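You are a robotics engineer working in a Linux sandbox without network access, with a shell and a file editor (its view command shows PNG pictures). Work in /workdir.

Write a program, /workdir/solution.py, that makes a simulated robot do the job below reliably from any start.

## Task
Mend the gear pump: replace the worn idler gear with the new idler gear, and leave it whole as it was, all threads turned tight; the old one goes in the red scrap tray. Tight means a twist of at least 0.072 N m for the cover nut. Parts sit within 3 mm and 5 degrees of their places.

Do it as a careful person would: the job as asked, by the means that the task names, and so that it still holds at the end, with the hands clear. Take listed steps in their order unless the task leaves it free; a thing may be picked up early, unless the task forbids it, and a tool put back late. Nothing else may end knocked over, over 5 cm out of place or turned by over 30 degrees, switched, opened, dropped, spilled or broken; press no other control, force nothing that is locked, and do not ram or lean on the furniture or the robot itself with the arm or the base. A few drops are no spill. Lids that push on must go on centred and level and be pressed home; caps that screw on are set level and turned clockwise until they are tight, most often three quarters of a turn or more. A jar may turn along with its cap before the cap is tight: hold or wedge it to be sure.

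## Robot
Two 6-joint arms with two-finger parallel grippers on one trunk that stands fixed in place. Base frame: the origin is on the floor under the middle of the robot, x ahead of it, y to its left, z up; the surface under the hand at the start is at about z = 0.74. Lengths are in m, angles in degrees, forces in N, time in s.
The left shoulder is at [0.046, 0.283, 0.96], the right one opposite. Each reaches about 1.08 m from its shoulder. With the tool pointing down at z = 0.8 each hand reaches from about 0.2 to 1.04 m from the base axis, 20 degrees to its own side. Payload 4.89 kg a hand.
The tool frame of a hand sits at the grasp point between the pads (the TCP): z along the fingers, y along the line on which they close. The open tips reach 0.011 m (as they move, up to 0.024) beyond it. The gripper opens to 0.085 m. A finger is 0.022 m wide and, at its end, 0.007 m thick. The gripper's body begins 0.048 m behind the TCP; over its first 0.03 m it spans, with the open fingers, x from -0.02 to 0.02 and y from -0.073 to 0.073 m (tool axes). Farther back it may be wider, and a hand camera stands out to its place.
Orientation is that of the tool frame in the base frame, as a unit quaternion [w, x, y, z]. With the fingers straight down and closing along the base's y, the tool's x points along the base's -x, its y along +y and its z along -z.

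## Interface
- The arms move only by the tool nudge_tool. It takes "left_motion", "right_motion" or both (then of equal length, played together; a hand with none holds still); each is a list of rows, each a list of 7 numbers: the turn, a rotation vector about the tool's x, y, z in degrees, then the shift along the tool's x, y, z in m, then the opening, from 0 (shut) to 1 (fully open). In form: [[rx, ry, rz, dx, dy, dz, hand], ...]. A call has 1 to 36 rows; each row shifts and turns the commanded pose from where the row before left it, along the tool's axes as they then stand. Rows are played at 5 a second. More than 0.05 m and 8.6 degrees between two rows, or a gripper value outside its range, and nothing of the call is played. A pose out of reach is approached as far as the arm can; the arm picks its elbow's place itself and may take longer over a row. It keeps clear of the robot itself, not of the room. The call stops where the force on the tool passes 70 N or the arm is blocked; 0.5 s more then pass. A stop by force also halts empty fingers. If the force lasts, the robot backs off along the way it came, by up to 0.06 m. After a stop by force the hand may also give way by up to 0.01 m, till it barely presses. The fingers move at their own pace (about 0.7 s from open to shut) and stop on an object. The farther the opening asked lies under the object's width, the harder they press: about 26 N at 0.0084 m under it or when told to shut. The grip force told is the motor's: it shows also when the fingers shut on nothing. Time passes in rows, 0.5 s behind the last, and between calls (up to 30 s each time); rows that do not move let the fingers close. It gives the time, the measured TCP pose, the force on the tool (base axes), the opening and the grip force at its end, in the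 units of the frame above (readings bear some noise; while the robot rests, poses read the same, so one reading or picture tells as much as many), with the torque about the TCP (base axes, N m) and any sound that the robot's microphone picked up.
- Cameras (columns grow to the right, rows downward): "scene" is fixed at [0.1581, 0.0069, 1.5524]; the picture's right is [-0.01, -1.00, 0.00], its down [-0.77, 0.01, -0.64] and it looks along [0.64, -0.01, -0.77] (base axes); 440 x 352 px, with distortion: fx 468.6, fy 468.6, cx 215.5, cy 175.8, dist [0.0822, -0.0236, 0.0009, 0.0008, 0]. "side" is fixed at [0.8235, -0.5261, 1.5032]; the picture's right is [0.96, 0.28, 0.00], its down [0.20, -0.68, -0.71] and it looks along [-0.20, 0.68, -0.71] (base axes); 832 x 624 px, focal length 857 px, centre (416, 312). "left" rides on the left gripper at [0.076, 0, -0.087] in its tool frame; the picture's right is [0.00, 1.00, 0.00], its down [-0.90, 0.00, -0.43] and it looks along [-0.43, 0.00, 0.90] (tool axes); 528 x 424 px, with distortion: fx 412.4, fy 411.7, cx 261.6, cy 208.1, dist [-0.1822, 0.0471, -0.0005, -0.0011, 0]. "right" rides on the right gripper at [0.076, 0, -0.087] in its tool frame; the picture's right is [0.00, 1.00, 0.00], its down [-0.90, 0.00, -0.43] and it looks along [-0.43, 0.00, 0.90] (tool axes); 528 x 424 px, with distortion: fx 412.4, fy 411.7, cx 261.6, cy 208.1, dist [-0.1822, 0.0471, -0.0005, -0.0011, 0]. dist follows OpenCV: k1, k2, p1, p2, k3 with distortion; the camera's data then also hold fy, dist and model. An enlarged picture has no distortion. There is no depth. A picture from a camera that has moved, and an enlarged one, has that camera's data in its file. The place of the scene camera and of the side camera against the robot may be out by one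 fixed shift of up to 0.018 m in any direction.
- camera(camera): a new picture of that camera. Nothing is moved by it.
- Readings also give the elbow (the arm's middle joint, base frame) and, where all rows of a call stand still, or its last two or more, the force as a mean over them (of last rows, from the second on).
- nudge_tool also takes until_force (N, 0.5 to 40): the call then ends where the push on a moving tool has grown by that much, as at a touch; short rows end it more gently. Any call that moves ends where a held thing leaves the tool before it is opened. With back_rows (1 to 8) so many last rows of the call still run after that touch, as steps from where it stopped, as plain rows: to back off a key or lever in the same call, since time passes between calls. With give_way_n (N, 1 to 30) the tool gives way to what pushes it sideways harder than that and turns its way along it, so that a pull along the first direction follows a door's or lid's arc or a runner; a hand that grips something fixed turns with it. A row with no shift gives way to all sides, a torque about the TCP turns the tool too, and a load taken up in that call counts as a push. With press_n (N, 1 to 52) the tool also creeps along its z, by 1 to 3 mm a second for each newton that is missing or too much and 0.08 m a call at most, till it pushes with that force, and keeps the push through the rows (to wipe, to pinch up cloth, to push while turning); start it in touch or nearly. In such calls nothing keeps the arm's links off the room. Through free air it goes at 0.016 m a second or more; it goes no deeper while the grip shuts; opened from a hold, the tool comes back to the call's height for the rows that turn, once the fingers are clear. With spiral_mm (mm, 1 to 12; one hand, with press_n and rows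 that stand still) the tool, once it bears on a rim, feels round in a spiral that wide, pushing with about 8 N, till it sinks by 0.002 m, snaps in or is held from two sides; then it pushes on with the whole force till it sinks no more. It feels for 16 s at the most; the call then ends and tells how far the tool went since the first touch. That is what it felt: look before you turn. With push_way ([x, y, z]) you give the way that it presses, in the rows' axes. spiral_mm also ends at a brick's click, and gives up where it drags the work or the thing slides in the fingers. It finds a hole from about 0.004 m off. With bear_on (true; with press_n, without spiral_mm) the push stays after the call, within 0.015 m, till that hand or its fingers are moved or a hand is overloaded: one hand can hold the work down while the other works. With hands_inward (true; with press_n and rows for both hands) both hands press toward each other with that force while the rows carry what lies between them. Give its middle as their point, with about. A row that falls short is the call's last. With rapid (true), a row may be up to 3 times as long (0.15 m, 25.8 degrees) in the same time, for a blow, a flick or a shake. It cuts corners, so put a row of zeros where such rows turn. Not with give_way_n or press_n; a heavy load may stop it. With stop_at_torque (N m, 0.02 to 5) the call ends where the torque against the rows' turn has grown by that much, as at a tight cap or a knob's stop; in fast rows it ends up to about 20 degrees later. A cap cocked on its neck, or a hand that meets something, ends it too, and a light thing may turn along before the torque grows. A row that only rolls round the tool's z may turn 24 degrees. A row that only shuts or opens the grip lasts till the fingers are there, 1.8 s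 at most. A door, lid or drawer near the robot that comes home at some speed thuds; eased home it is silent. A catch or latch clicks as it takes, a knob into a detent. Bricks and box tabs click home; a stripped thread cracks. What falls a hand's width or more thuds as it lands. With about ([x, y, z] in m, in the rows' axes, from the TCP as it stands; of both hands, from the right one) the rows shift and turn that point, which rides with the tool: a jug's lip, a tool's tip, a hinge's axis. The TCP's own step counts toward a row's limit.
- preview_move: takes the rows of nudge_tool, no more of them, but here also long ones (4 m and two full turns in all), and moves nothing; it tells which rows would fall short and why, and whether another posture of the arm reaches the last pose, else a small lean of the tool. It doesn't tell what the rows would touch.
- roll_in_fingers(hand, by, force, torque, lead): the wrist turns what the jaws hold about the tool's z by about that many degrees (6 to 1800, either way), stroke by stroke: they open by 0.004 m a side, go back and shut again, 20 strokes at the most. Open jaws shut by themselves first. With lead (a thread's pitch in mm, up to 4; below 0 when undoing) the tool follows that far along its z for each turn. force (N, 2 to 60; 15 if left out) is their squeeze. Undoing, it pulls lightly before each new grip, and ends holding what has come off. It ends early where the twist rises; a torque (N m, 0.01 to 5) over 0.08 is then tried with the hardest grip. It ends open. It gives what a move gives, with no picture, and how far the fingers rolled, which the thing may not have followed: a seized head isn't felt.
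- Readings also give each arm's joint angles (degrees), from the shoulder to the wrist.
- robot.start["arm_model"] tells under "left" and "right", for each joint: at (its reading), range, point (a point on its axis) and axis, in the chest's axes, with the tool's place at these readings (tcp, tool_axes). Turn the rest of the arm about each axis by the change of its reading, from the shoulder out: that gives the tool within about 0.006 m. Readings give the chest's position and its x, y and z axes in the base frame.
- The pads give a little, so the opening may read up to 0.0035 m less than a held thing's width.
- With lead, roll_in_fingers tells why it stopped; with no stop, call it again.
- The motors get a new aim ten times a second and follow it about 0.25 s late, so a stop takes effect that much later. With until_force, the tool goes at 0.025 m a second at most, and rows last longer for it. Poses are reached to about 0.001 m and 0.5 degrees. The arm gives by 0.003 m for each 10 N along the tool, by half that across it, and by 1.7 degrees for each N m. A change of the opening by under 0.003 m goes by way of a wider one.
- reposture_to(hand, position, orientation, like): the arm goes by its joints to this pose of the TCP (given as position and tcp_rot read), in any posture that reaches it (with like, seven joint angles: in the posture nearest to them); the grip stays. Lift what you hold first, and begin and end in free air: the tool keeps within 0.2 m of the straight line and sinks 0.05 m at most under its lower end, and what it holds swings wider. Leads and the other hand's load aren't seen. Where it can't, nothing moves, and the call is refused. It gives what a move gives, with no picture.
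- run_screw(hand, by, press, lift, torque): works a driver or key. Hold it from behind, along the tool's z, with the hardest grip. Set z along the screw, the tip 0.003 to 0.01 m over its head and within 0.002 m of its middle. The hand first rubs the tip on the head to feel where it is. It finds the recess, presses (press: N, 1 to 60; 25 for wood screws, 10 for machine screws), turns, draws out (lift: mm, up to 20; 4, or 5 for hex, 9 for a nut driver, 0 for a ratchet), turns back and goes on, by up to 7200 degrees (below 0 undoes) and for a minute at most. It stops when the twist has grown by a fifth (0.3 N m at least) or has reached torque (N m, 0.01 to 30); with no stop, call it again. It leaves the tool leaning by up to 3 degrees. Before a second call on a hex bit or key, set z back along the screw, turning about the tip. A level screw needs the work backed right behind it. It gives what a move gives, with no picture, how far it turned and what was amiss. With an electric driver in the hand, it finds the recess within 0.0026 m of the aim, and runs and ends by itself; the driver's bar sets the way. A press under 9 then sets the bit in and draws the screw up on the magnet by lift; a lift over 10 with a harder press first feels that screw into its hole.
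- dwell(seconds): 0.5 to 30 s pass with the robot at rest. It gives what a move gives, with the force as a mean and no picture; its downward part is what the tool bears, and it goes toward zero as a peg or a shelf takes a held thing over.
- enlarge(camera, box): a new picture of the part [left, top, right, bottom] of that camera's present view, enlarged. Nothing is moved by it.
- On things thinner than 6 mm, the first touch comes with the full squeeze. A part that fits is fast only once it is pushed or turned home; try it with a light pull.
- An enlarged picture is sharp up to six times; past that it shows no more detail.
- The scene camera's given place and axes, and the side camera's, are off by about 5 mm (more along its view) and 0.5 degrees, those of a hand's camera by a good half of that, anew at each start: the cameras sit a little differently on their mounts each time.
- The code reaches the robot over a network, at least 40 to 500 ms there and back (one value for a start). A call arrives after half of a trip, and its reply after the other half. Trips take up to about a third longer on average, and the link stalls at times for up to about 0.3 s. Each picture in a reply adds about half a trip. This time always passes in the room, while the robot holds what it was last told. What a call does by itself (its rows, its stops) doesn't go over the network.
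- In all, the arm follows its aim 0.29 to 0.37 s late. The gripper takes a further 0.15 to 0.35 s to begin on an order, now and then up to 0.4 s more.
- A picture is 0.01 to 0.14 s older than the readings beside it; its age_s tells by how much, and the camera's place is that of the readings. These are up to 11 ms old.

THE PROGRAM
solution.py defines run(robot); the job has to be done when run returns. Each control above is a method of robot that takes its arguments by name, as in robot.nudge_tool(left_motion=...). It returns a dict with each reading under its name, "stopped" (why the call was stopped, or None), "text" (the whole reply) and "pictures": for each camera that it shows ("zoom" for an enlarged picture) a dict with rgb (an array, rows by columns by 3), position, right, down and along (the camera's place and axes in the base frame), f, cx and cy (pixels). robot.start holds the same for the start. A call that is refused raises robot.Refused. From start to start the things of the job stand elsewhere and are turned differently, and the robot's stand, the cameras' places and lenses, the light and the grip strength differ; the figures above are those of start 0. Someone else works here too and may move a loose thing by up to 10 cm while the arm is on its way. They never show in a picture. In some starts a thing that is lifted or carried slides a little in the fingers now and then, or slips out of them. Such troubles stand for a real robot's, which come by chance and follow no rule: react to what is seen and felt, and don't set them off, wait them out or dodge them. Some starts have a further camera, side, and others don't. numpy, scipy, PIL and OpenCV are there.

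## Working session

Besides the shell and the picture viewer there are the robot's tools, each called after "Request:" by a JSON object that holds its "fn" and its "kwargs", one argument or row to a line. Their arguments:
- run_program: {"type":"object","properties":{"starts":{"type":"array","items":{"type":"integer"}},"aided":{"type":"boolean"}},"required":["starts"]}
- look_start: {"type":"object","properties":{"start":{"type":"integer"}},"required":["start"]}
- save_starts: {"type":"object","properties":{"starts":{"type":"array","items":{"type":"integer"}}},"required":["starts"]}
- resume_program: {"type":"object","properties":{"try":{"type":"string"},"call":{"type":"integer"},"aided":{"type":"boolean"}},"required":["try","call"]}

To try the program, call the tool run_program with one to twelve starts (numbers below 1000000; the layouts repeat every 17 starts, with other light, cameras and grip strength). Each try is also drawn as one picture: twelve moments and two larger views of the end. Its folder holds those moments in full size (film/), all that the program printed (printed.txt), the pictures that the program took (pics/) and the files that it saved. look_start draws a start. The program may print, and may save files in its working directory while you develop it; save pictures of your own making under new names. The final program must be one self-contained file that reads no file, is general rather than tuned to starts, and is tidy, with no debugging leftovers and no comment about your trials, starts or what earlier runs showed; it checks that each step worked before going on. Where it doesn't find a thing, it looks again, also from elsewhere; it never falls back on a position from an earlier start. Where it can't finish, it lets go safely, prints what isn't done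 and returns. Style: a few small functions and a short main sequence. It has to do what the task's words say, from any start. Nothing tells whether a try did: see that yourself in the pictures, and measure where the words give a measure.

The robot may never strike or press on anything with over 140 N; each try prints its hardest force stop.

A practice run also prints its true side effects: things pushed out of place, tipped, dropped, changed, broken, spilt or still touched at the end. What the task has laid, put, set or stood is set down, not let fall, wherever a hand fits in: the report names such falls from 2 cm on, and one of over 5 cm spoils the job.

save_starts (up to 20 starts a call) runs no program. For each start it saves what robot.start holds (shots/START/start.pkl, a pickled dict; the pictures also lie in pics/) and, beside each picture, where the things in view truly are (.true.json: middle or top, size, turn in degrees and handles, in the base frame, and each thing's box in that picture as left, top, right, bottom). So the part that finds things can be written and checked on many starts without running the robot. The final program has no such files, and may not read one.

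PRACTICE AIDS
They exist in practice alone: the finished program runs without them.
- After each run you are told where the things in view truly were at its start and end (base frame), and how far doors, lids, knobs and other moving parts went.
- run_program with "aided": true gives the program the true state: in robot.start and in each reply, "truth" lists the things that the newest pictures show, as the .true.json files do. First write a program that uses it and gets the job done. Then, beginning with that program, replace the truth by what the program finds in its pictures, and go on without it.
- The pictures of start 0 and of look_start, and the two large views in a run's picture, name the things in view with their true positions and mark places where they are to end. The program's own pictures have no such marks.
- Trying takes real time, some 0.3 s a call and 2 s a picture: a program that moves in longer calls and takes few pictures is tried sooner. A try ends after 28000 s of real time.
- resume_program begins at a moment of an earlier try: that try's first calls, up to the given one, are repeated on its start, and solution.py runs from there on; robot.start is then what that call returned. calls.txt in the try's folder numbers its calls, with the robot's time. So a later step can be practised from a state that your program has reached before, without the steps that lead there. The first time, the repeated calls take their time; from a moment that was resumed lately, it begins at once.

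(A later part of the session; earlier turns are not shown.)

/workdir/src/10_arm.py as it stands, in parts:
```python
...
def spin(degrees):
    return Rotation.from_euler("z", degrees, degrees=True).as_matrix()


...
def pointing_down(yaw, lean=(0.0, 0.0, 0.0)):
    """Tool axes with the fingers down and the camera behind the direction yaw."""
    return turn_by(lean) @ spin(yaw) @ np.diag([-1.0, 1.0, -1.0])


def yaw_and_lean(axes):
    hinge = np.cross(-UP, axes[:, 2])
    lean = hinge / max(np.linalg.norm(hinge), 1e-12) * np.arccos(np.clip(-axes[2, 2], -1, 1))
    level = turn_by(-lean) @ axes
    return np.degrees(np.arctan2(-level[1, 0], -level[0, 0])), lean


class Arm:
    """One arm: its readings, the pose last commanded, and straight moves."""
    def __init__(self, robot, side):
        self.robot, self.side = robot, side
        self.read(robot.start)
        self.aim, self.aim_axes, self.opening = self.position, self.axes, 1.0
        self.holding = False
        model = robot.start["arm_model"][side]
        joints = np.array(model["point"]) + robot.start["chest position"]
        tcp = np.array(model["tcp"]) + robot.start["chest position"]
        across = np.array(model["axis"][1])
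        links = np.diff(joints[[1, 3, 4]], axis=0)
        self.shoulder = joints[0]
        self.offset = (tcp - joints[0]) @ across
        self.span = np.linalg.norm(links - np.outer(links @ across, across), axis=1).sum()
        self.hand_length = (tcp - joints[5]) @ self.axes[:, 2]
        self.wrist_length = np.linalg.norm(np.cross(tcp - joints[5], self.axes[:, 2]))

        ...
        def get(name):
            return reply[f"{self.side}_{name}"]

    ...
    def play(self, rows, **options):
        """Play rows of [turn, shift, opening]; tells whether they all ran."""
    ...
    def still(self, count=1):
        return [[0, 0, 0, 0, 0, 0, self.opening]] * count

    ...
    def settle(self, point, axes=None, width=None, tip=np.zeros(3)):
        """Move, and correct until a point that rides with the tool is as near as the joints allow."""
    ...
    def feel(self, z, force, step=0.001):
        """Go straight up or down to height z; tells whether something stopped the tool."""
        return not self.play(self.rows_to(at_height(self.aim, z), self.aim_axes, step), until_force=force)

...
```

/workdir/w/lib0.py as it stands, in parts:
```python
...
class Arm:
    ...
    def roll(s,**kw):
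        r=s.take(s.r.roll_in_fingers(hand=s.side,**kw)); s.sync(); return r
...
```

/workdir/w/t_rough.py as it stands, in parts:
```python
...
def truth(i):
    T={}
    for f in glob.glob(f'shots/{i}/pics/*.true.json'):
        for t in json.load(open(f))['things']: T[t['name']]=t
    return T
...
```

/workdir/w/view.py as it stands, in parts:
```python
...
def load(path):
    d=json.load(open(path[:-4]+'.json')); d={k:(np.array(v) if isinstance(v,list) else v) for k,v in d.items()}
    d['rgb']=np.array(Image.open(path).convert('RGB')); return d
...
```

```bash
cd /workdir; cat runs/013_start17/printed.txt | cut -c1-400; tail -12 runs/013_start17/calls.txt | cut -c1-200; cat runs/013_start29/printed.txt | cut -c1-400;  tail -16 runs/013_start29/calls.txt | cut -c1-200; grep -n "left the" -B6 -A3 runs/006_start2/printed.txt | cut -c1-260; tail -50 runs/013_start17/solution.py
```

```text
lean 0 grip 0.0121 gear moved [0. 0. 0.]
held 41.2 0.0121 [ 0.  -0.2 40.1] -43 0
carry 43.9 0.0121 [ 0.3 -0.2 40.2] -43 0
   ! 46.6 ['heard: thud, thud', 'stopped in row 11 (right hand): the held thing left the tool; the commanded pose is now the measured one']
carry 46.6 0.0001 [ 155.6 -199.5  895.9] -13 124
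carry 49.0 0.0001 [ 569.3 -122.2  917.7] -42 90
carry 51.0 0.0001 [ 449.5 -108.   920.3] -42 90
31 39.7 s nudge_tool
32 41.2 s nudge_tool
33 41.3 s camera
34 41.4 s enlarge
35 43.9 s nudge_tool
36 44.0 s camera
37 46.6 s nudge_tool
38 46.7 s camera
39 49.0 s nudge_tool
40 49.1 s camera
41 51.0 s nudge_tool
42 51.1 s camera
lean 0 grip 0.0117 gear moved [0. 0. 0.]
held 54.2 0.0117 [ 1.   0.2 38.8] 12 0
carry 58.2 0.0117 [ 1.1 -0.3 39.2] 12 1
   ! 61.9 ['heard: thud']
carry 61.9 0.0001 [  4.7 -36.  180.6] -3 90
   ! 63.3 ['stopped in row 1 (left hand): the held thing left the tool; the commanded pose is now the measured one']
carry 63.3 0.0001 [  4.8 -36.  180.6] -3 90
carry 66.2 0.0001 [131.8  14.3 178.9] -63 90
28 44.3 s enlarge
29 46.6 s nudge_tool
30 48.5 s nudge_tool
31 50.7 s nudge_tool
32 52.4 s nudge_tool
33 54.2 s nudge_tool
34 54.6 s camera
35 55.1 s enlarge
36 58.2 s nudge_tool
37 58.5 s camera
38 61.9 s nudge_tool
39 62.2 s camera
40 63.3 s nudge_tool
41 63.7 s camera
42 66.2 s nudge_tool
43 66.6 s camera
25-[down] t=157.4 p=[0.5552 0.2376 0.7694] yaw=89.8 z=[-0. -3.] F=[-0.6  0.6  1.2] Tz=-0.03 w=0.0127 ff=27.5 stopped in row 5 (left hand): the force on the tool changed by as much 
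26-[at] t=169.3 p=[0.6604 0.3306 0.8548] yaw=-149.6 z=[-1.  4.] F=[-2.1 -0.3  4.1] Tz=0.01 w=0.0255 ff=0.6  
27-[stroke0] t=173.9 p=[0.6595 0.3322 0.8551] yaw=150.1 z=[-1.  4.] F=[-2.08, 1.28, -3.56] Tz=-0.03 w=0.0128 ff=27.5  
28-[stroke1] t=182.2 p=[0.6601 0.332  0.8559] yaw=150.1 z=[-1.  2.] F=[0.27, -0.19, -4.93] Tz=0.01 w=0.0128 ff=27.6  
29-[stroke2] t=190.6 p=[0.6599 0.3318 0.8578] yaw=150.5 z=[-2.  7.] F=[-2.02, 1.32, -4.24] Tz=0.0 w=0.0128 ff=27.6  
30-[stroke3] t=199.0 p=[0.6594 0.3322 0.8587] yaw=150.6 z=[1. 4.] F=[-0.67, 3.16, -0.91] Tz=0.02 w=0.0128 ff=28.0  
31:[lifted] t=200.6 p=[0.6601 0.3311 0.8976] yaw=150.3 z=[11.  3.] F=[-1.   0.5 -0.3] Tz=-0.02 w=0.0 ff=20.1 stopped in row 3 (left hand): the held thing left the tool; the comman 
32-[] t=204.6 p=[0.5895 0.2369 0.7712] yaw=90.2 z=[6. 3.] F=[ 0.4  0.5 -0.2] Tz=0.01 w=0.0 ff=19.8  
33-[down] t=206.7 p=[0.5904 0.2364 0.7639] yaw=90.2 z=[4. 1.] F=[-0.1 -0.4  1.3] Tz=-0.02 w=0.0 ff=19.7 stopped in row 7 (left hand): the force on the tool changed by as much 
34-[at] t=218.6 p=[0.6598 0.392  0.8539] yaw=-150.1 z=[-8. -2.] F=[ 0.2  0.  -0.7] Tz=0.01 w=0.0258 ff=0.0  
        return f
def run(robot):
    robot=Rec(robot); T=robot.truth; rec=[]
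    C=np.array(T['pump cover']['centre']); yaw=T['pump cover']['yaw']; G=np.array(T['new idler gear']['centre'])
    arms=[Arm(robot,s) for s in ('left','right')]
    arms.sort(key=lambda a:max(np.linalg.norm((p-a.shoulder)[:2]) for p in (C,G)))
    a,idle=arms
    sg=1 if idle.side=='left' else -1
    idle.move(at_height(idle.shoulder+[0.36,0.02*sg,0],1.15))
    p0=robot.start['pictures'][a.side]; Rc=np.array([p0['right'],p0['down'],p0['along']]).T
    mt=a.axes.T@(p0['position']-a.position); ma=a.axes.T@p0['along']
    def shot(tag,P=None,size=None):
        p=robot.camera(camera=a.side)['pictures'][a.side]
        d=dict(tag=tag,p=a.position,R=a.axes,pic=p,truth=robot.fresh,width=a.width,t=robot.t); rec.append(d)
        if P is not None:
            X=np.array([p['right'],p['down'],p['along']])@(P-p['position']); u=np.array([p['cx'],p['cy']])+p['f']*X[:2]/X[2]; h=size*p['f']/X[2]/2
            box=[int(np.clip(b,0,m)) for b,m in zip([u[0]-h*1.245,u[1]-h,u[0]+h*1.245,u[1]+h],(500,400,528,424))]
            d['zoom']=robot.enlarge(camera=a.side,box=box)['pictures']['zoom']
    def view(P,yw,dist,lean=0):
        for l in range(lean,45,5):
            R=pointing_down(yw,a.lean(P,l)); p=P-R@(ma*dist+mt)
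            if a.reaches(p,R): break
        ok=a.move(p,R,0.085)
        if not ok or np.linalg.norm(a.position-p)>0.004: print('miss',p,a.position,l)
    try:
        top=at_height(C,0.826); h=a.heading(C)
        view(top+[0.01,-0.012,0],h,0.32); shot('first')
        for y,l in ((-130,0),(-65,22),(0,0),(65,22),(130,0)): view(top,h+y,0.2,l); shot('cal')
        a.move(at_height(a.position,1.0))
        for x in (-0.1,0.17):
            view(at_height(C+spin(yaw)@[x,-0.025,0],0.74),yaw+90,0.42); shot('map')
        G0=G; G=np.array(T['new idler gear']['centre'])
        for k in range(2):
            hg=a.heading(G); view(at_height(G,0.80),hg+90*k,0.2); G=np.array(T['new idler gear']['centre']); shot('gear',at_height(G,0.80),0.06)
        for l in range(0,30,2):
            R=pointing_down(hg,a.lean(G,l))
            if a.reaches(at_height(G,0.90),R): break
        grasp=at_height(G,0.8065)-R[:,2]*TIP+[0,0,0.011*np.sin(np.radians(l))]
        a.settle(grasp+[0,0,0.05],R,0.03); shot('hover',at_height(G,0.80),0.06)
        if np.linalg.norm(np.array(T['new idler gear']['centre'])-G)>0.002: print('gear moved late',G,T['new idler gear']); return
        a.move(grasp,step=0.015); a.grip(0); print('lean',l,'grip',a.width,'gear moved',G-G0)
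        a.feel(grasp[2]+0.02,15,0.004); a.move(grasp+[0,0,0.07]); a.move(grasp+[-0.03,0,0.11])
        def held(tag,z=False):
            shot(tag,a.position+a.axes[:,2]*0.03 if z else None,0.07); t=T['new idler gear']
            print(tag,robot.t,a.width,(a.axes.T@(np.array(t['centre'])-a.position)*1000).round(1),round(wrap(t['yaw']-yaw_and_lean(a.axes)[0])),t['tilt'])
        held('held',True)
        for x,y,yw in ((0,-0.11,60),(-0.15,-0.1,-60),(0,0,0),(-0.05,-0.11,0)):
            a.move(at_height(C+spin(yaw)@[x,y,0],0.94),spin(yw)@R); held('carry')
    finally:
        pickle.dump(dict(rec=rec,start=robot.start,side=a.side,truth=T),open('rec.pkl','wb'))
```

```bash
cd /workdir; ls shots | tr '\n' ' '; sed -n '262,270p' runs/014_start6/calls.txt; grep -n "#26[4-8] " runs/014_start6/log.txt | cut -c1-120; grep -h "roll_in_fingers" runs/00*/solution.py runs/01*/solution.py | sort | uniq -c; grep -h -i "roll" runs/00[2-5]*/printed.txt | head -20 | cut -c1-300
```

```text
0 1 10 11 12 13 14 15 16 2 3 4 5 6 7 8 9 262 575.4 s nudge_tool
263 577.4 s nudge_tool
264 578.9 s nudge_tool
265 580.3 s nudge_tool
266 581.7 s nudge_tool
267 583.1 s nudge_tool
268 586.4 s nudge_tool
269 587.8 s nudge_tool
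270 589.2 s nudge_tool
329:      #264 t=578.9 n=3 p=[ 631.6 -124.6  882.6] yaw=9.5 lean=[-0.3 -0. ] w=12.2 g=36.2 F=[0.1, -0.02, -2.28] T=-0.02
330:      #265 t=580.3 n=3 p=[ 634.9 -122.8  881.9] yaw=9.5 lean=[-0.3 -0. ] w=12.2 g=36.7 F=[-0.01, 0.29, -1.62] T=0.04
331:      #266 t=581.7 n=3 p=[ 634.  -122.   882.1] yaw=9.5 lean=[ 0.2 -0.1] w=12.2 g=37.1 F=[-0.2, 0.0, -1.96] T=-0.01 
332:      #267 t=583.1 n=3 p=[ 634. -122.  882.] yaw=9.5 lean=[ 0.2 -0.1] w=12.2 g=36.7 F=[0.12, -0.2, -1.89] T=-0.01  
333:      #268 t=586.4 n=31 p=[ 633.5 -122.5  868.1] yaw=9.5 lean=[0.1 0. ] w=12.2 g=36.9 F=[-1.4, -0.8, -1.4] T=0.01 {'
      9         r=s.take(s.r.roll_in_fingers(hand=s.side,**kw)); s.sync(); return r
fingers rolled: -720.0
fingers rolled: -720.0
    ['fingers rolled: -940.0', 'strokes: 6']
    ['fingers rolled: -360.0', 'strokes: 3', 'stopped: it has come off its thread and is still held']
    ['fingers rolled: -940.0', 'strokes: 6']
    ['fingers rolled: -720.0', 'strokes: 5']
    ['fingers rolled: -360.0', 'strokes: 3', 'stopped: it has come off its thread and is still held']
    ['fingers rolled: -930.0', 'strokes: 6']
    ['fingers rolled: -730.0', 'strokes: 5']
    ['fingers rolled: -350.0', 'strokes: 3', 'stopped: it has come off its thread and is still held']
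    ['fingers rolled: -940.0', 'strokes: 6']
    ['fingers rolled: -900.0', 'strokes: 6']
    ['fingers rolled: -180.0', 'strokes: 2', 'stopped: it has come off its thread and is still held']
```

```bash
cd /workdir; for r in 004_start1 005_start1 006_start2 007_start2 008_start2 009_start2 010_start2 011_start2; do echo "== $r"; wc -l < runs/$r/printed.txt; grep -c roll_in runs/$r/calls.txt; done; cat runs/005_start1/printed.txt | cut -c1-230 | tail -32; echo; cat runs/011_start2/printed.txt | cut -c1-200 | tail -50
```

```text
== 004_start1
15
3
== 005_start1
48
12
== 006_start2
72
0
== 007_start2
29
0
== 008_start2
36
0
== 009_start2
77
0
== 010_start2
39
0
== 011_start2
0
0
[] t=371.5 p=[ 0.6594 -0.091   0.7798] yaw=44.8 z=[-0.0015  0.0037] F=[-0.4  0.6  0.2] T=[ 0.02  0.   -0.01] w=0.0146 ff=32.8 stop=None j=[17.4, 40.7, 0.0, 90.9, 131.6, 89.8, -27.4]
[down] t=374.2 p=[ 0.6595 -0.0904  0.7682] yaw=44.8 z=[-0.0015  0.0037] F=[0.8 0.8 0.5] T=[-0.01  0.01  0.01] w=0.0146 ff=32.2 stop=stopped in row 9 (right hand): the force on the tool changed by as much as was asked; the commande
    ["right joints allow a turn about the tool's z of: [200.0, -140.0]", "stopped in row 9 (right hand): the force on the tool changed by as much as was asked; the commanded pose now lies on the row's line, as far along as the too
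[{'name': 'cover nut', 'centre': [0.63, -0.063, 0.75], 'size': [0.016, 0.016, 0.02], 'yaw': 46.0, 'tilt': 0, 'foot_top_z': [0.74, 0.76]}, {'name': 'cover nut', 'centre': [0.659, -0.091, 0.75], 'size': [0.016, 0.016, 0.02], 'yaw': 
[fine] t=385.8 p=[ 0.736  -0.0553  0.8525] yaw=-45.4 z=[-0.0023 -0.0055] F=[0.1 0.3 0. ] T=[-0.01 -0.01 -0.02] w=0.0301 ff=0.0 stop=None j=[18.4, 45.2, 0.0, 69.6, 114.5, 90.2, 63.8]
   err [-0.6711 -0.1025 -0.5   ]
    ['fingers rolled: -930.0', 'strokes: 6']
[] t=455.2 p=[ 0.7372 -0.055   0.8567] yaw=164.6 z=[ 0.0043 -0.0127] F=[ 0.   0.3 -0.1] T=[-0.01 -0.01  0.  ] w=0.0227 ff=0.1 stop=None j=[18.5, 45.1, 0.0, 69.2, 114.3, 90.8, -146.0]
    ['fingers rolled: -730.0', 'strokes: 5']
[] t=518.6 p=[ 0.7365 -0.0549  0.8597] yaw=174.8 z=[ 0.0077 -0.0064] F=[-0.2 -0.5 -0.1] T=[0.   0.04 0.  ] w=0.0227 ff=0.0 stop=None j=[18.5, 44.6, 0.0, 69.7, 114.7, 90.4, -156.4]
    ['fingers rolled: -350.0', 'strokes: 3', 'stopped: it has come off its thread and is still held']
[] t=550.9 p=[ 0.7367 -0.055   0.866 ] yaw=164.7 z=[ 0.0094 -0.0053] F=[ 0.6 -0.2  0.4] T=[-0.01  0.01 -0.01] w=0.0147 ff=33.3 stop=it has come off its thread and is still held j=[18.4, 44.2, 0.0, 69.5, 114.1, 90.4, -146.3]
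[lifted] t=552.8 p=[ 0.7366 -0.0547  0.9058] yaw=164.7 z=[ 0.0094 -0.0053] F=[-0.4  0.3  0.1] T=[ 0.04  0.02 -0.01] w=0.0147 ff=32.8 stop=None j=[18.5, 42.1, 0.0, 67.0, 109.6, 90.4, -146.3]
[] t=556.7 p=[ 0.6873 -0.1188  0.91  ] yaw=45.1 z=[0.0018 0.0008] F=[0.  0.2 0.2] T=[0.01 0.   0.  ] w=0.0145 ff=32.6 stop=None j=[14.5, 32.4, 0.0, 82.8, 115.3, 90.0, -30.5]
[] t=559.3 p=[ 0.6877 -0.119   0.7809] yaw=45.2 z=[0.0037 0.0015] F=[0.1 1.2 0.3] T=[ 0.   -0.02  0.  ] w=0.0145 ff=32.5 stop=None j=[14.5, 41.9, 0.0, 88.5, 130.6, 90.0, -30.7]
[down] t=562.0 p=[ 0.6878 -0.1189  0.768 ] yaw=45.2 z=[0.0018 0.0008] F=[0.2 0.3 0.5] T=[-0.02 -0.01  0.01] w=0.0145 ff=33.4 stop=stopped in row 9 (right hand): the force on the tool changed by as much as was asked; the commanded 
    ["right joints allow a turn about the tool's z of: [200.0, -140.0]", "stopped in row 9 (right hand): the force on the tool changed by as much as was asked; the commanded pose now lies on the row's line, as far along as the too
[{'name': 'cover nut', 'centre': [0.63, -0.063, 0.75], 'size': [0.016, 0.016, 0.02], 'yaw': 46.0, 'tilt': 0, 'foot_top_z': [0.74, 0.76]}, {'name': 'cover nut', 'centre': [0.659, -0.091, 0.75], 'size': [0.016, 0.016, 0.02], 'yaw': 
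[fine] t=573.5 p=[ 0.7788 -0.0134  0.8531] yaw=-45.3 z=[ 0.0022 -0.0052] F=[ 0.2  0.2 -0.3] T=[-0.01  0.   -0.01] w=0.0293 ff=0.0 stop=None j=[20.2, 53.4, 0.0, 54.2, 107.6, 90.3, 65.5]
   err [-0.2975 -0.6289  0.1   ]
    ['fingers rolled: -940.0', 'strokes: 6']
[] t=642.7 p=[ 0.7789 -0.0128  0.8563] yaw=174.5 z=[-0.0114  0.0126] F=[ 0.9 -0.4  0.1] T=[-0.02 -0.02  0.01] w=0.023 ff=0.1 stop=None j=[19.9, 53.4, 0.0, 53.6, 106.6, 89.2, -154.6]
    ['fingers rolled: -900.0', 'strokes: 6']
[] t=719.2 p=[ 0.7793 -0.0128  0.8597] yaw=175.0 z=[-0.0121 -0.0015] F=[ 0.3 -0.5  0. ] T=[ 0.02  0.01 -0.02] w=0.023 ff=0.1 stop=None j=[20.2, 53.6, 0.0, 52.6, 105.4, 89.9, -154.8]
    ['fingers rolled: -180.0', 'strokes: 2', 'stopped: it has come off its thread and is still held']
[] t=736.9 p=[ 0.7796 -0.0127  0.8649] yaw=174.8 z=[-0.0103 -0.0055] F=[ 0.2 -0.2 -0.3] T=[-0.01  0.    0.03] w=0.0146 ff=33.1 stop=it has come off its thread and is still held j=[20.2, 53.3, 0.0, 52.4, 105.1, 90.0, -154.7]
[lifted] t=738.9 p=[ 0.7788 -0.0136  0.905 ] yaw=174.8 z=[-0.0103 -0.0055] F=[-0.1 -0.3  0.6] T=[-0.03 -0.01 -0.02] w=0.0146 ff=32.6 stop=None j=[20.2, 51.6, 0.0, 49.6, 100.6, 90.0, -154.7]
[] t=743.2 p=[ 0.7155 -0.1481  0.9095] yaw=45.3 z=[0.0011 0.0026] F=[-0.3  0.6 -0.5] T=[ 0.   -0.01 -0.02] w=0.013 ff=33.0 stop=None j=[11.6, 34.1, 0.0, 80.0, 114.3, 89.8, -33.7]
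[] t=745.8 p=[ 0.7157 -0.1469  0.7799] yaw=45.4 z=[0.0029 0.0034] F=[-0.3 -0.9  0.4] T=[-0.01  0.03  0.05] w=0.013 ff=32.7 stop=None j=[11.7, 43.5, 0.0, 85.6, 129.2, 89.8, -33.7]
[down] t=748.3 p=[ 0.7162 -0.1471  0.7696] yaw=45.4 z=[0.0029 0.0034] F=[-1.3  0.4  0.1] T=[ 0.04 -0.01  0.03] w=0.013 ff=32.7 stop=stopped in row 8 (right hand): the force on the tool changed by as much as was asked; the commande
    ["right joints allow a turn about the tool's z of: [200.0, -140.0]", "stopped in row 8 (right hand): the force on the tool changed by as much as was asked; the commanded pose now lies on the row's line, as far along as the too
[{'name': 'cover nut', 'centre': [0.63, -0.063, 0.75], 'size': [0.016, 0.016, 0.02], 'yaw': 46.0, 'tilt': 0, 'foot_top_z': [0.74, 0.76]}, {'name': 'cover nut', 'centre': [0.659, -0.091, 0.75], 'size': [0.016, 0.016, 0.02], 'yaw': 
```

```bash
cd /workdir; python3 - <<'E'
import pickle
s=pickle.load(open('shots/6/start.pkl','rb'))
open('w/model.py','w').write('MODEL='+repr({k:s[k] for k in ('arm_model','chest position')})+'\n')
E
cat > w/raw.py <<'E'

np.set_printoptions(precision=4, suppress=True, linewidth=200)
LOG=open('log.txt','w')
def log(*a): print(*a,file=LOG); LOG.flush()
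def mm(v): return (np.asarray(v)*1000).round(1)
class Rec:
    def __init__(s,robot): s.robot=robot; s.start={**MODEL,**robot.start}; s.Refused=robot.Refused; s.t=0; s.n=0; s.truth={}; s.quiet=False
    def __getattr__(s,n):
        def f(**kw):
            r=getattr(s.robot,n)(**kw); s.t=r.get('time_s',s.t); s.n+=1; s.fresh=r.get('truth') or []
            for t in s.fresh: s.truth[t['name']]=t
            x=[l for l in r['text'].split('\n') if not l.startswith(('left','right','chest','time','taken')) and 'times;' not in l and 'as much as was asked' not in l]
            x=[l.replace('; the commanded pose is now the measured one','')[:250] for l in x]
            if n!='camera' and not s.quiet:
                side='left' if 'left_motion' in kw or kw.get('hand')=='left' else 'right'
                R=Rotation.from_quat(np.roll(r[side+'_tcp_rot'],-1)).as_matrix(); yw,ln=yaw_and_lean(R)
                log(f"      #{s.n} t={s.t} n={len(kw.get(side+'_motion',[]))} p={mm(r[side+'_position'])} yaw={yw:.1f} lean={np.degrees(ln[:2]).round(1)} w={r[side+'_gripper_width']*1000:.1f} g={r[side+'_finger_force']} F={r.get(side+'_mean force',r[side+'_wrist_force'])} T={r[side+'_ft_torque']}",{k:v for k,v in kw.items() if 'motion' not in k} or '',x or '')
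            return r
        return f
E
cat > w/r1.py <<'E'
def run(robot):
    robot=Rec(robot); a=Arm(robot,'right'); a.opening=0.0
    seat=np.array([0.6336,-0.123,0.8423]); R=pointing_down(9.5)
    rng=np.random.default_rng(0)
    cases=[(0,0,0),(0,0,9),(0,0,18),(0.0015,0,0),(0,0.0025,0),(-0.002,-0.002,12)]
    for dx,dy,yw in cases:
        robot.quiet=True
        a.settle(seat+[dx,dy,0.036],spin(yw)@R); robot.quiet=False
        log('case',dx,dy,yw,mm(a.position-seat))
        a.play(a.still(20),press_n=5,give_way_n=2)
        log('   short',mm(a.position-seat))
        if a.position[2]-seat[2]>0.005:
            w=[[0,0,d,0,0,0,0] for d in [3]*3+[-3]*6+[3]*3]
            a.play(w*2,press_n=5,give_way_n=2); log('   wiggle',mm(a.position-seat))
        if a.position[2]-seat[2]>0.005:
            a.play(a.still(10),press_n=8,spiral_mm=3); log('   spiral',mm(a.position-seat))
        a.feel(seat[2]+0.04,20,0.004)
        if a.width<0.006: break
E
cat src/10_arm.py w/model.py w/raw.py w/r1.py > solution.py
```

```text
(no output)
```

Request:
{"fn": "resume_program", "kwargs": {
  "try": "014_start6",
  "call": 267,
  "aided": true
}}

```text
start 6: the program ran to its end; ended at 688 s after 35 calls; force stops 0; side effects: gp idler is still touched; picture: runs/015_start6/film.png
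truly, at the start (base frame, m): new idler gear middle [0.633, -0.266, 0.79], turned -35.0 degrees; pump cover middle [0.624, -0.112, 0.827], turned -45.0 degrees; cover nut middle [0.574, -0.105, 0.836], turned -45.0 degrees; cover nut middle [0.617, -0.062, 0.836], turned -45.0 degrees; cover nut middle [0.631, -0.161, 0.836], turned -45.0 degrees; cover nut middle [0.673, -0.119, 0.836], turned -45.0 degrees; scrap top [0.523, 0.076, 0.744], turned -57.0 degrees; red scrap tray middle [0.523, 0.076, 0.755], turned -57.0 degrees; gear block middle [0.682, -0.3, 0.758], turned -35.0 degrees
truly, at the end (base frame, m): drive gear middle [0.612, -0.101, 0.795], turned -79.0 degrees; new idler gear middle [0.634, -0.124, 0.843], turned -29.0 degrees; pump cover middle [0.76, -0.203, 0.749], turned -45.0 degrees; cover nut middle [0.512, -0.058, 0.75], turned 86.0 degrees; cover nut middle [0.593, 0.007, 0.75], turned 27.0 degrees; cover nut middle [0.696, -0.236, 0.75], turned 125.0 degrees; cover nut middle [0.551, -0.025, 0.75], turned 56.0 degrees; worn idler gear middle [0.524, 0.076, 0.77], turned -27.0 degrees; scrap top [0.523, 0.076, 0.744], turned -57.0 degrees; gear block middle [0.682, -0.3, 0.758], turned -35.0 degrees; leaflet middle [0.888, -0.057, 0.873], turned -37.0 degrees; red scrap tray middle [0.523, 0.076, 0.755], turned -57.0 degrees
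```

```bash
cd /workdir; cat runs/015_start6/log.txt | cut -c1-330
```

```text
case 0 0 0 [ 0.3 -0.2 36.2]
      #3 t=590.8 n=20 p=[ 633.6 -123.   842.8] yaw=9.5 lean=[-0.2  0.1] w=12.1 g=36.9 F=[-0.09, 0.18, -1.71] T=[0.03, 0.03, 0.03] {'press_n': 5, 'give_way_n': 2} 
   short [0.  0.  0.5]
      #4 t=593.6 n=10 p=[ 633.6 -122.8  881.6] yaw=9.5 lean=[-0.2  0.1] w=12.1 g=36.6 F=[0.8, 0.1, -2.2] T=[0.05, 0.0, 0.0] {'until_force': 20} 
case 0 0 9 [ 0.1  0.2 35.8]
      #7 t=601.5 n=20 p=[ 634.  -122.9  866.4] yaw=18.8 lean=[-0.2  0.1] w=12.1 g=37.0 F=[-0.31, -0.12, 1.28] T=[-0.01, 0.0, 0.01] {'press_n': 5, 'give_way_n': 2} 
   short [ 0.4  0.1 24.1]
      #8 t=607.1 n=24 p=[ 633.6 -123.4  842.5] yaw=18.8 lean=[-0.1 -0.1] w=12.1 g=36.9 F=[-0.1, 0.7, 2.4] T=[-0.01, 0.05, 0.04] {'press_n': 5, 'give_way_n': 2} 
   wiggle [ 0.  -0.4  0.2]
      #9 t=609.9 n=10 p=[ 632.7 -123.5  880.8] yaw=18.8 lean=[ 0.  -0.1] w=12.1 g=36.8 F=[-0.4, 0.9, -2.0] T=[0.01, -0.02, -0.06] {'until_force': 20} 
case 0 0 18 [ 0.2  0.2 35.4]
      #12 t=617.8 n=20 p=[ 633.7 -122.8  844.2] yaw=27.2 lean=[-0.1  0.2] w=12.1 g=36.8 F=[0.22, -0.66, -1.56] T=[-0.17, 0.02, -0.01] {'press_n': 5, 'give_way_n': 2} 
   short [0.1 0.2 1.9]
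      #13 t=620.6 n=10 p=[ 633.5 -120.9  881.8] yaw=27.2 lean=[-0.1  0.2] w=12.1 g=37.6 F=[0.2, -0.5, -2.1] T=[0.0, 0.01, 0.0] {'until_force': 20} 
case 0.0015 0 0 [ 1.7  0.4 35.7]
      #17 t=629.9 n=20 p=[ 635.5 -122.9  870.5] yaw=9.1 lean=[-0.1 -0.4] w=11.5 g=36.5 F=[-0.4, -0.18, 2.17] T=[0.01, 0.03, -0.01] {'press_n': 5, 'give_way_n': 2} 
   short [ 1.9  0.1 28.2]
      #18 t=635.5 n=24 p=[ 635.8 -122.8  866.1] yaw=9.3 lean=[ 0.2 -0.4] w=11.8 g=36.5 F=[-2.2, 0.4, -1.7] T=[0.03, 0.05, 0.02] {'press_n': 5, 'give_way_n': 2} 
   wiggle [ 2.2  0.2 23.8]
      #19 t=643.2 n=10 p=[ 632.8 -123.8  842.6] yaw=9.4 lean=[ 0.5 -1. ] w=11.8 g=36.8 F=[-2.25, -0.19, 3.43] T=[0.02, -0.01, 0.0] {'press_n': 8, 'spiral_mm': 3} ['the right tool went since the first touch: [-0.0021, -0.0009, -0.0004]', 'stopped in row 10 (right hand): it sank and bears again, or is held from two sides']
   spiral [-0.8 -0.8  0.3]
      #20 t=646.0 n=10 p=[ 632.  -124.6  883.2] yaw=9.4 lean=[ 0.5 -1. ] w=11.8 g=36.6 F=[0.4, -0.3, -1.6] T=[-0.01, 0.02, 0.01] {'until_force': 20} 
case 0 0.0025 0 [-0.7  2.8 36.4]
      #25 t=656.5 n=20 p=[ 632.5 -122.3  858.9] yaw=9.8 lean=[-0.1 -0.4] w=11.8 g=36.8 F=[-0.23, -1.6, 0.1] T=[-0.07, -0.01, -0.02] {'press_n': 5, 'give_way_n': 2} 
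   short [-1.1  0.7 16.6]
      #26 t=662.1 n=24 p=[ 633.2 -122.7  842.4] yaw=9.5 lean=[-0.1 -0.4] w=11.8 g=36.9 F=[-0.4, -0.7, 3.9] T=[0.0, 0.03, 0.0] {'press_n': 5, 'give_way_n': 2} 
   wiggle [-0.4  0.3  0.1]
      #27 t=665.0 n=10 p=[ 632.2 -123.3  880.2] yaw=9.5 lean=[-0.1 -0.4] w=11.8 g=37.1 F=[-0.4, 0.1, -1.3] T=[0.02, 0.01, -0.02] {'until_force': 20} 
case -0.002 -0.002 12 [-1.9 -1.6 35.4]
      #32 t=675.7 n=20 p=[ 632.2 -124.8  870.5] yaw=21.6 lean=[ 0.  -0.1] w=11.8 g=36.0 F=[-0.26, 0.08, 2.53] T=[0.05, 0.09, -0.02] {'press_n': 5, 'give_way_n': 2} 
   short [-1.4 -1.8 28.2]
      #33 t=681.3 n=24 p=[ 632.5 -124.5  865.1] yaw=21.7 lean=[ 0.2 -0.7] w=11.8 g=36.8 F=[-1.1, -0.4, -0.7] T=[-0.02, 0.13, 0.02] {'press_n': 5, 'give_way_n': 2} 
   wiggle [-1.1 -1.5 22.8]
      #34 t=685.0 n=10 p=[ 633.3 -123.3  842.1] yaw=21.7 lean=[ 0.4 -1.7] w=11.8 g=36.6 F=[-0.21, 0.64, 1.16] T=[0.0, 0.01, -0.02] {'press_n': 8, 'spiral_mm': 3} ['the right tool went since the first touch: [0.0005, 0.0007, -0.0098]', 'stopped in row 10 (right hand): it sank and bears again, or is held from two sides']
   spiral [-0.3 -0.3 -0.2]
      #35 t=688.0 n=11 p=[ 632.5 -124.6  881.9] yaw=21.6 lean=[ 0.4 -1.7] w=11.8 g=36.7 F=[0.1, -0.7, -2.5] T=[-0.02, -0.01, 0.01] {'until_force': 20} 
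```

```bash
cd /workdir; cat runs/010_start2/printed.txt | cut -c1-190; tail -30 runs/009_start2/printed.txt | cut -c1-190
```

```text
go t 2.4 meas-cmd [-0.1 -1.1 -1.9] [0.1 0.3 0. ] j [-7.7, 17.4, 0.0, 107.6, 124.7, 90.1, -7.7]
still t 3.4 meas-cmd [-0.1 -0.8 -1.9] [0.  0.1 0. ] j [-7.8, 17.3, 0.0, 107.7, 124.9, 90.0, -7.8]
still t 4.4 meas-cmd [-0.1 -0.8 -1.9] [0.  0.1 0. ] j [-7.8, 17.3, 0.0, 107.7, 124.9, 90.0, -7.8]
still t 5.4 meas-cmd [-0.1 -0.8 -1.9] [0.  0.1 0. ] j [-7.8, 17.3, 0.0, 107.7, 124.9, 90.0, -7.8]
x+.3 t 6.5 meas-cmd [-0.3 -0.9 -0.7] [0.  0.1 0. ] j [-7.8, 17.2, 0.0, 107.7, 124.8, 90.0, -7.8]
x+.3 t 7.5 meas-cmd [-0.5 -0.9 -0.7] [0.  0.1 0. ] j [-7.8, 17.2, 0.0, 107.7, 124.8, 90.0, -7.8]
x+.3 t 8.5 meas-cmd [-0.1 -1.2 -0.8] [0.  0.1 0. ] j [-7.7, 17.4, 0.0, 107.5, 124.7, 90.0, -7.7]
x+.3 t 9.5 meas-cmd [ 0.1 -0.5 -0.9] [0.  0.1 0. ] j [-7.8, 17.4, 0.0, 107.5, 124.7, 90.0, -7.8]
x+.3 t 10.6 meas-cmd [-0.2 -0.5 -0.9] [0.  0.1 0. ] j [-7.8, 17.4, 0.0, 107.5, 124.7, 90.0, -7.8]
x+.3 t 11.6 meas-cmd [-0.5 -0.5 -0.9] [0.  0.1 0. ] j [-7.8, 17.4, 0.0, 107.5, 124.7, 90.0, -7.8]
x+.3 t 12.6 meas-cmd [-0.8 -0.5 -0.9] [0.  0.1 0. ] j [-7.8, 17.4, 0.0, 107.5, 124.7, 90.0, -7.8]
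x+.3 t 13.6 meas-cmd [-0.6  0.5 -0.6] [0.  0.1 0. ] j [-7.9, 17.4, 0.0, 107.4, 124.7, 90.0, -7.9]
y+.3 t 14.6 meas-cmd [ 0.4 -0.4 -0.9] [0.  0.1 0. ] j [-7.8, 17.6, 0.0, 107.2, 124.7, 90.0, -7.8]
y+.3 t 15.7 meas-cmd [ 0.4 -0.7 -0.9] [0.  0.1 0. ] j [-7.8, 17.6, 0.0, 107.2, 124.7, 90.0, -7.8]
y+.3 t 16.7 meas-cmd [-0.6 -0.3 -0.9] [0.  0.1 0. ] j [-7.9, 17.4, 0.0, 107.4, 124.7, 90.0, -7.9]
y+.3 t 17.7 meas-cmd [-0.2 -0.2  0. ] [0.  0.1 0. ] j [-7.9, 17.4, 0.0, 107.3, 124.6, 90.0, -7.9]
y+.3 t 18.7 meas-cmd [-0.1 -0.5  0. ] [0.  0.1 0. ] j [-7.9, 17.4, 0.0, 107.3, 124.6, 90.0, -7.9]
y+.3 t 19.7 meas-cmd [0.2 0.3 0.1] [0.  0.1 0. ] j [-8.0, 17.5, 0.0, 107.2, 124.6, 90.0, -8.0]
y+.3 t 20.7 meas-cmd [ 0.1 -0.3  0.2] [0.  0.1 0. ] j [-8.0, 17.5, 0.0, 107.2, 124.6, 90.0, -8.0]
y+.3 t 21.8 meas-cmd [ 0.1 -0.5  0.1] [0.  0.1 0. ] j [-8.0, 17.5, 0.0, 107.2, 124.6, 90.0, -8.0]
y-.3 t 22.8 meas-cmd [ 0.1 -0.2  0.2] [0.  0.1 0. ] j [-8.0, 17.5, 0.0, 107.2, 124.6, 90.0, -8.0]
y-.3 t 23.8 meas-cmd [ 0.1 -0.1 -1. ] [0.  0.1 0. ] j [-8.0, 17.5, 0.0, 107.3, 124.7, 90.0, -8.0]
y-.3 t 24.8 meas-cmd [ 0.1  0.2 -0.9] [0.  0.1 0. ] j [-8.0, 17.5, 0.0, 107.3, 124.7, 90.0, -8.0]
y-.3 t 25.8 meas-cmd [-0.4 -0.4 -0.9] [0.  0.1 0. ] j [-7.9, 17.5, 0.0, 107.4, 124.7, 90.0, -7.9]
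y-.3 t 26.9 meas-cmd [-0.4 -0.1 -1. ] [0.  0.1 0. ] j [-7.9, 17.5, 0.0, 107.4, 124.7, 90.0, -7.9]
y-.3 t 27.9 meas-cmd [-0.4  0.1 -0.1] [0.  0.1 0. ] j [-7.9, 17.4, 0.0, 107.3, 124.6, 90.0, -7.9]
up t 28.9 meas-cmd [-0.4  0.2 -0.4] [0.  0.1 0. ] j [-7.9, 16.4, 0.0, 107.1, 123.3, 90.0, -7.9]
down t 30.9 meas-cmd [-0.2  0.7 -0.6] [0.  0.1 0. ] j [-7.9, 17.2, 0.0, 107.7, 124.8, 90.0, -7.9]
up t 31.9 meas-cmd [ 0.3 -0.4 -1. ] [0.  0.1 0. ] j [-7.8, 16.5, 0.0, 107.0, 123.4, 90.0, -7.8]
down t 33.9 meas-cmd [ 0.1 -0.5 -1.6] [0.  0.1 0. ] j [-7.8, 17.3, 0.0, 107.7, 124.9, 90.0, -7.8]
up t 35.0 meas-cmd [ 0.1 -0.6 -1. ] [0.  0.1 0. ] j [-7.8, 16.5, 0.0, 107.0, 123.4, 90.0, -7.8]
down t 37.0 meas-cmd [-0.3 -0.4 -1. ] [0.  0.1 0. ] j [-7.8, 17.2, 0.0, 107.8, 124.8, 90.0, -7.8]
cw t 39.2 meas-cmd [ 0.   0.1 -1. ] [ 0.2  0.2 -0.1] j [-7.8, 17.2, 0.0, 107.8, 125.0, 90.2, -157.8]
ccw t 41.5 meas-cmd [-0.1  0.1 -0.9] [0.  0.  0.2] j [-7.9, 17.2, 0.0, 107.8, 125.0, 90.0, -7.7]
cw t 43.7 meas-cmd [ 0.2 -0.3 -1.4] [0.1 0.1 0.1] j [-7.8, 17.3, 0.0, 107.6, 124.8, 90.1, -157.6]
ccw t 46.0 meas-cmd [ 0.2 -0.5 -1.2] [-0.  -0.2  0. ] j [-7.8, 17.2, 0.0, 107.9, 125.3, 90.0, -7.8]
cam in tool [ 0.0756  0.0002 -0.0867] [-0.4288 -0.0001  0.9034]
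cam in tool [ 0.0769  0.0008 -0.0865] [-0.4312  0.0011  0.9023]
{'stopped': None, 'text': 'left hand would fall short: row 2 (row 2: joint 3 at its end (1 is at the shoulder); short by 0.397 m and 0.0 degrees; no clear posture reaches the last pose from 
    ["left joints allow a turn about the tool's z of: [240.0, -100.0]"]
[0.15, 0.12]
[fine3] t=553.1 p=[0.5799 0.3325 0.8575] yaw=74.4 z=[ 2. -3.] F=[4.3 2.1 0.5] Tz=0.2 w=0.014 ff=27.8  
    ["left joints allow a turn about the tool's z of: [240.0, -100.0]"]
[0.11, 0.15]
[fine4] t=556.4 p=[0.5801 0.3323 0.8579] yaw=70.4 z=[ 5. -4.] F=[ 3.4 -1.4  0.7] Tz=0.18 w=0.0143 ff=27.6  
    ["left joints allow a turn about the tool's z of: [240.0, -110.0]"]
[0.16, 0.11]
[fine5] t=559.6 p=[0.5801 0.3321 0.858 ] yaw=66.2 z=[4. 1.] F=[1.5 2.6 2.9] Tz=0.1 w=0.0151 ff=27.8  
    ["left joints allow a turn about the tool's z of: [230.0, -110.0]"]
[0.11, 0.07]
[fine6] t=563.0 p=[0.5801 0.3319 0.8581] yaw=62.3 z=[3. 2.] F=[1.7 2.3 3.1] Tz=0.14 w=0.0151 ff=27.8  
    ["left joints allow a turn about the tool's z of: [230.0, -110.0]"]
[0.09, 0.07]
[fine7] t=566.3 p=[0.5801 0.3318 0.8582] yaw=58.2 z=[ 2. -3.] F=[-0.4 -0.1  3.4] Tz=0.12 w=0.0151 ff=27.8  
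    ["left joints allow a turn about the tool's z of: [220.0, -120.0]"]
[0.09, 0.04]
[fine8] t=569.5 p=[0.58   0.3317 0.8583] yaw=54.3 z=[ 2. -4.] F=[0.1 0.  2.8] Tz=0.1 w=0.0151 ff=28.3  
    ["left joints allow a turn about the tool's z of: [220.0, -120.0]"]
[0.06, 0.02]
[fine9] t=572.8 p=[0.5799 0.3317 0.8584] yaw=50.1 z=[-1. -3.] F=[0.7 0.  2.6] Tz=0.09 w=0.0151 ff=27.9  
    ["left joints allow a turn about the tool's z of: [220.0, -130.0]"]
[0.03, 0.01]
[fine10] t=576.2 p=[0.5798 0.3316 0.8584] yaw=46.2 z=[-1. -3.] F=[-0.6 -0.2  2.7] Tz=0.05 w=0.0151 ff=27.7  
    ["left joints allow a turn about the tool's z of: [210.0, -130.0]"]
[0.03, 0.03]
[fine11] t=579.5 p=[0.5797 0.3315 0.8584] yaw=42.2 z=[ 1. -2.] F=[-0.3 -0.1  2.8] Tz=-0.03 w=0.0145 ff=28.4  
    ["left joints allow a turn about the tool's z of: [210.0, -130.0]"]
[0.03, -0.01]
   truth [([0.58, 0.332, 0.836], -125.0, 0), ([0.556, 0.237, 0.75], -120.0, 0), ([0.591, 0.235, 0.75], -120.0, 0), ([0.625, 0.239, 0.75], -120.0, 0)]
```

```bash
cd /workdir; head -48 runs/009_start2/printed.txt | grep -v "joints allow" | cut -c1-190; grep -v "joints allow" runs/008_start2/printed.txt | cut -c1-200 | tail -22
```

```text
[press] t=454.4 p=[0.5801 0.3318 0.8645] yaw=149.7 z=[-2.  1.] F=[-0.25, 2.5, 6.91] Tz=0.02 w=0.0127 ff=27.9  
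[stroke0] t=458.4 p=[0.5801 0.332  0.8635] yaw=-150.0 z=[ 1. -2.] F=[0.37, -1.5, 9.37] Tz=-0.02 w=0.0127 ff=27.4  
   truth [([0.58, 0.332, 0.841], 0.0, 0), ([0.556, 0.237, 0.75], -120.0, 0), ([0.591, 0.235, 0.75], -120.0, 0), ([0.625, 0.239, 0.75], -120.0, 0)]
[stroke1] t=467.5 p=[0.5793 0.3316 0.8599] yaw=-150.5 z=[-1. -2.] F=[-0.06, 0.47, 2.91] Tz=0.02 w=0.0127 ff=27.6  
   truth [([0.58, 0.332, 0.84], 60.0, 0), ([0.556, 0.237, 0.75], -120.0, 0), ([0.591, 0.235, 0.75], -120.0, 0), ([0.625, 0.239, 0.75], -120.0, 0)]
[stroke2] t=475.8 p=[0.5796 0.3317 0.8581] yaw=-150.5 z=[-3. -3.] F=[-1.93, -2.61, 0.11] Tz=-0.03 w=0.0127 ff=28.4  
[stroke3] t=484.2 p=[0.5799 0.3318 0.8566] yaw=-149.9 z=[-2.  1.] F=[-0.09, 0.02, -0.08] Tz=-0.02 w=0.0127 ff=27.9  
[stroke4] t=492.4 p=[0.5793 0.3315 0.8555] yaw=-149.8 z=[-4. -1.] F=[-0.66, 0.39, 0.25] Tz=0.0 w=0.0127 ff=28.3  
   truth [([0.58, 0.332, 0.837], -120.0, 0), ([0.556, 0.237, 0.75], -120.0, 0), ([0.591, 0.235, 0.75], -120.0, 0), ([0.625, 0.239, 0.75], -120.0, 0)]
[step0] t=499.3 p=[0.5797 0.3324 0.8556] yaw=135.0 z=[-2.  1.] F=[ 0.6  0.5 -0.7] Tz=-0.01 w=0.0127 ff=27.9  
[step1] t=500.7 p=[0.5798 0.3325 0.8556] yaw=120.0 z=[-1.  3.] F=[ 0.3 -0.6  0.7] Tz=0.06 w=0.0127 ff=27.6  
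[step2] t=502.1 p=[0.5799 0.3325 0.8555] yaw=105.0 z=[-2.  1.] F=[0.  0.1 0. ] Tz=0.0 w=0.0127 ff=28.0  
[step3] t=503.6 p=[0.5801 0.3326 0.8555] yaw=90.0 z=[ 0. -0.] F=[-0.1  0.4 -0.1] Tz=-0.02 w=0.0127 ff=27.8  
[step4] t=505.0 p=[0.5801 0.3323 0.8552] yaw=75.0 z=[2. 1.] F=[-0.2 -0.6  1.7] Tz=0.02 w=0.0127 ff=27.1  
[step5] t=506.4 p=[0.5802 0.3323 0.8551] yaw=59.9 z=[3. 2.] F=[0.4 3.3 2.5] Tz=0.0 w=0.0127 ff=28.3  
[step6] t=507.9 p=[0.5802 0.3322 0.8551] yaw=44.9 z=[ 4. -0.] F=[ 2.2  4.1 -0.4] Tz=0.0 w=0.0127 ff=27.7  
[step7] t=509.3 p=[0.5803 0.3321 0.8551] yaw=30.1 z=[2. 1.] F=[2.6 2.6 0.3] Tz=-0.01 w=0.0127 ff=28.0  
[step8] t=510.7 p=[0.5803 0.332  0.855 ] yaw=15.2 z=[ 6. -1.] F=[ 4.5  1.  -0.4] Tz=0.03 w=0.0127 ff=27.6  
[step9] t=512.1 p=[0.5803 0.3318 0.855 ] yaw=-0.1 z=[6. 2.] F=[ 4.6  0.4 -0.3] Tz=0.02 w=0.0127 ff=27.8  
[step10] t=513.6 p=[0.5803 0.3318 0.8549] yaw=-14.9 z=[ 6. -3.] F=[ 4.8  1.  -0.5] Tz=0.01 w=0.0127 ff=27.5  
[step11] t=515.0 p=[0.5803 0.3317 0.8548] yaw=-30.1 z=[ 5. -3.] F=[ 2.5 -2.1  0.2] Tz=-0.01 w=0.0127 ff=27.8  
[step12] t=516.4 p=[0.5802 0.3316 0.8548] yaw=-44.9 z=[ 3. -3.] F=[ 1.8 -1.   0.1] Tz=0.01 w=0.0127 ff=27.9  
[step13] t=517.9 p=[0.5801 0.3316 0.8547] yaw=-59.9 z=[ 2. -4.] F=[ 4.2 -0.9  0.5] Tz=-0.03 w=0.0127 ff=27.5  
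[step14] t=519.3 p=[0.5801 0.3316 0.8547] yaw=-74.9 z=[-0. -7.] F=[-0.1 -0.5  0.5] Tz=0.0 w=0.0127 ff=28.0  
[step15] t=520.7 p=[0.5799 0.3315 0.8546] yaw=-90.0 z=[ 1. -4.] F=[ 0.   1.2 -0.3] Tz=-0.02 w=0.0127 ff=27.4  
[step16] t=523.0 p=[0.5799 0.3315 0.8546] yaw=-104.8 z=[-2. -4.] F=[-0.2  0.5  0. ] Tz=-0.04 w=0.0127 ff=27.8  
[step17] t=525.4 p=[0.5798 0.3316 0.8545] yaw=-119.7 z=[-2. -4.] F=[-0.6 -1.  -1.7] Tz=-0.03 w=0.0127 ff=27.7  
[step18] t=526.8 p=[0.5798 0.3316 0.8545] yaw=-134.7 z=[-3. -3.] F=[-1.1  0.2 -2.5] Tz=0.01 w=0.0127 ff=27.8  
[step19] t=528.2 p=[0.5799 0.3317 0.8547] yaw=-150.0 z=[-4. -1.] F=[-0.4  0.  -2.9] Tz=0.0 w=0.0127 ff=28.2  
[step20] t=534.7 p=[0.5792 0.3327 0.8571] yaw=135.0 z=[-4.  2.] F=[-2.4  2.9 -0.1] Tz=0.04 w=0.0127 ff=27.6  
[step21] t=536.1 p=[0.5793 0.3329 0.8571] yaw=119.9 z=[0. 4.] F=[ 3.   1.9 -0.2] Tz=-0.01 w=0.0127 ff=28.3  
[step22] t=537.5 p=[0.5795 0.333  0.8571] yaw=105.1 z=[1. 4.] F=[ 2.5  3.5 -0.8] Tz=0.05 w=0.0127 ff=28.1  
[step23] t=538.9 p=[0.5798 0.3329 0.8571] yaw=90.3 z=[4. 1.] F=[2.5 2.9 0. ] Tz=0.19 w=0.0133 ff=27.8  
[0.07, 0.08, 0.12]
   truth [([0.58, 0.332, 0.836], -118.0, 0), ([0.556, 0.237, 0.75], -120.0, 0), ([0.591, 0.235, 0.75], -120.0, 0), ([0.625, 0.239, 0.75], -120.0, 0)]
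[fine0] t=543.4 p=[0.5799 0.3329 0.8571] yaw=86.2 z=[ 1. -1.] F=[1.6 3.1 0.1] Tz=0.25 w=0.0133 ff=28.2  
[0.11, 0.06]
[fine1] t=546.6 p=[0.5799 0.3327 0.8572] yaw=82.5 z=[4. 1.] F=[ 3.1  2.7 -0.1] Tz=0.31 w=0.0137 ff=27.7  
[0.16, 0.17]
[fine2] t=549.9 p=[0.5798 0.3325 0.8573] yaw=78.2 z=[ 7. -2.] F=[ 5.5  0.  -0.5] Tz=0.25 w=0.014 ff=27.7  
   settle [ 1.1 -0.7  0.2][ 0.5  0.1 -0.2] [ 0.1 -0.3 -0.4][-0.1  0.2  0.3] [-0.6  0.2  0.4][-0.1  0.2  0.3] [-0.2  1.1  0. ][-0.1  0.2  0.3]
   settle [-0.4  1.   0.2][-0.1  0.2  0.3] [ 0.  -0.3 -0.1][-0.1  0.2  0.3] [ 0.  -0.3 -0.1][-0.1  0.2  0.3] [ 0.  -0.3 -0.1][-0.1  0.2  0.3]
   truth [([0.635, 0.362, 0.837], -19.0, 0)]
[in] t=401.6 p=[0.6357 0.3619 0.8441] yaw=-8.3 z=[8. 1.] F=[ 1.8 -0.5 -1.9] Tz=0.03 w=0.0114 ff=27.6 stopped in row 20 (left hand): the force on the tool changed by as muc 
   truth [([0.635, 0.362, 0.804], -19.0, 1)]
   truth [([0.604, 0.362, 0.795], 0.0, 0)]
   truth [([0.635, 0.362, 0.804], -19.0, 0)]
   truth [([0.604, 0.362, 0.795], 0.0, 0)]
   settle [ 0.4 -0.4  0.6][ 0.1  0.5 -0.1] [ 0.2 -0.5  0.5][ 0.3 -0.2 -0.1] [0.7 0.6 0.8][ 0.3 -0.2 -0.1] [-1.   0.2 -0.3][ 0.3 -0.2 -0.1]
[cover] t=415.1 p=[0.7202 0.2517 0.7743] yaw=0.1 z=[-4. -6.] F=[0.21, -0.35, 0.26] Tz=0.01 w=0.0226 ff=27.8  
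   truth [([0.719, 0.252, 0.861], 0.0, 0)]
   settle [2.1 0.9 2. ][-0.2  0.  -0.1] [-0.4 -0.1 -0.4][-0.2  0.  -0.1] [-0.5 -0.2  0. ][-0.2  0.  -0.1] [-0.4  0.7  0.6][-0.2  0.  -0.1]
   truth [([0.619, 0.362, 0.853], 0.0, 1)]
[on] t=426.6 p=[0.6212 0.3621 0.8522] yaw=0.1 z=[2. 0.] F=[-0.4  0.5 -2.6] Tz=0.0 w=0.0226 ff=27.8 stopped in row 17 (left hand): the force on the tool changed by as muc 
   truth [([0.62, 0.362, 0.828], 0.0, 0)]
   truth [([0.62, 0.362, 0.827], 0.0, 0)]
   settle [-1.  -0.9  0.2][-0.  -0.3  0.1] [0.7 0.2 0. ][-0.  -0.3  0.1] [-0.3  1.  -0.2][-0.  -0.3  0.1] [ 0.  -0.4 -0.1][-0.  -0.3  0.1]
[nut] t=441.8 p=[0.5187 0.2365 0.7694] yaw=89.9 z=[-6.  0.] F=[-0.1, -0.13, -0.03] Tz=0.03 w=0.0129 ff=27.7  
   settle [1.9 0.5 0.5][ 0.1 -0.1  0.1] [-0.5  0.8  0.5][ 0.1 -0.1  0.3] [ 0.5 -1.  -0.9][ 0.1 -0.1  0.3] [ 0.3 -0.6  0.2][ 0.1 -0.1  0.3]
   truth [([0.579, 0.333, 0.855], -60.0, 0), ([0.556, 0.237, 0.75], -120.0, 0), ([0.591, 0.235, 0.75], -120.0, 0), ([0.625, 0.239, 0.75], -120.0, 0)]
[nut on] t=452.7 p=[0.5801 0.332  0.8627] yaw=149.7 z=[-2.  1.] F=[0.8 1.2 1. ] Tz=-0.02 w=0.0129 ff=28.0 stopped in row 10 (left hand): the force on the tool changed by as muc 
   truth [([0.58, 0.332, 0.842], -60.0, 0), ([0.556, 0.237, 0.75], -120.0, 0), ([0.591, 0.235, 0.75], -120.0, 0), ([0.625, 0.239, 0.75], -120.0, 0)]
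```

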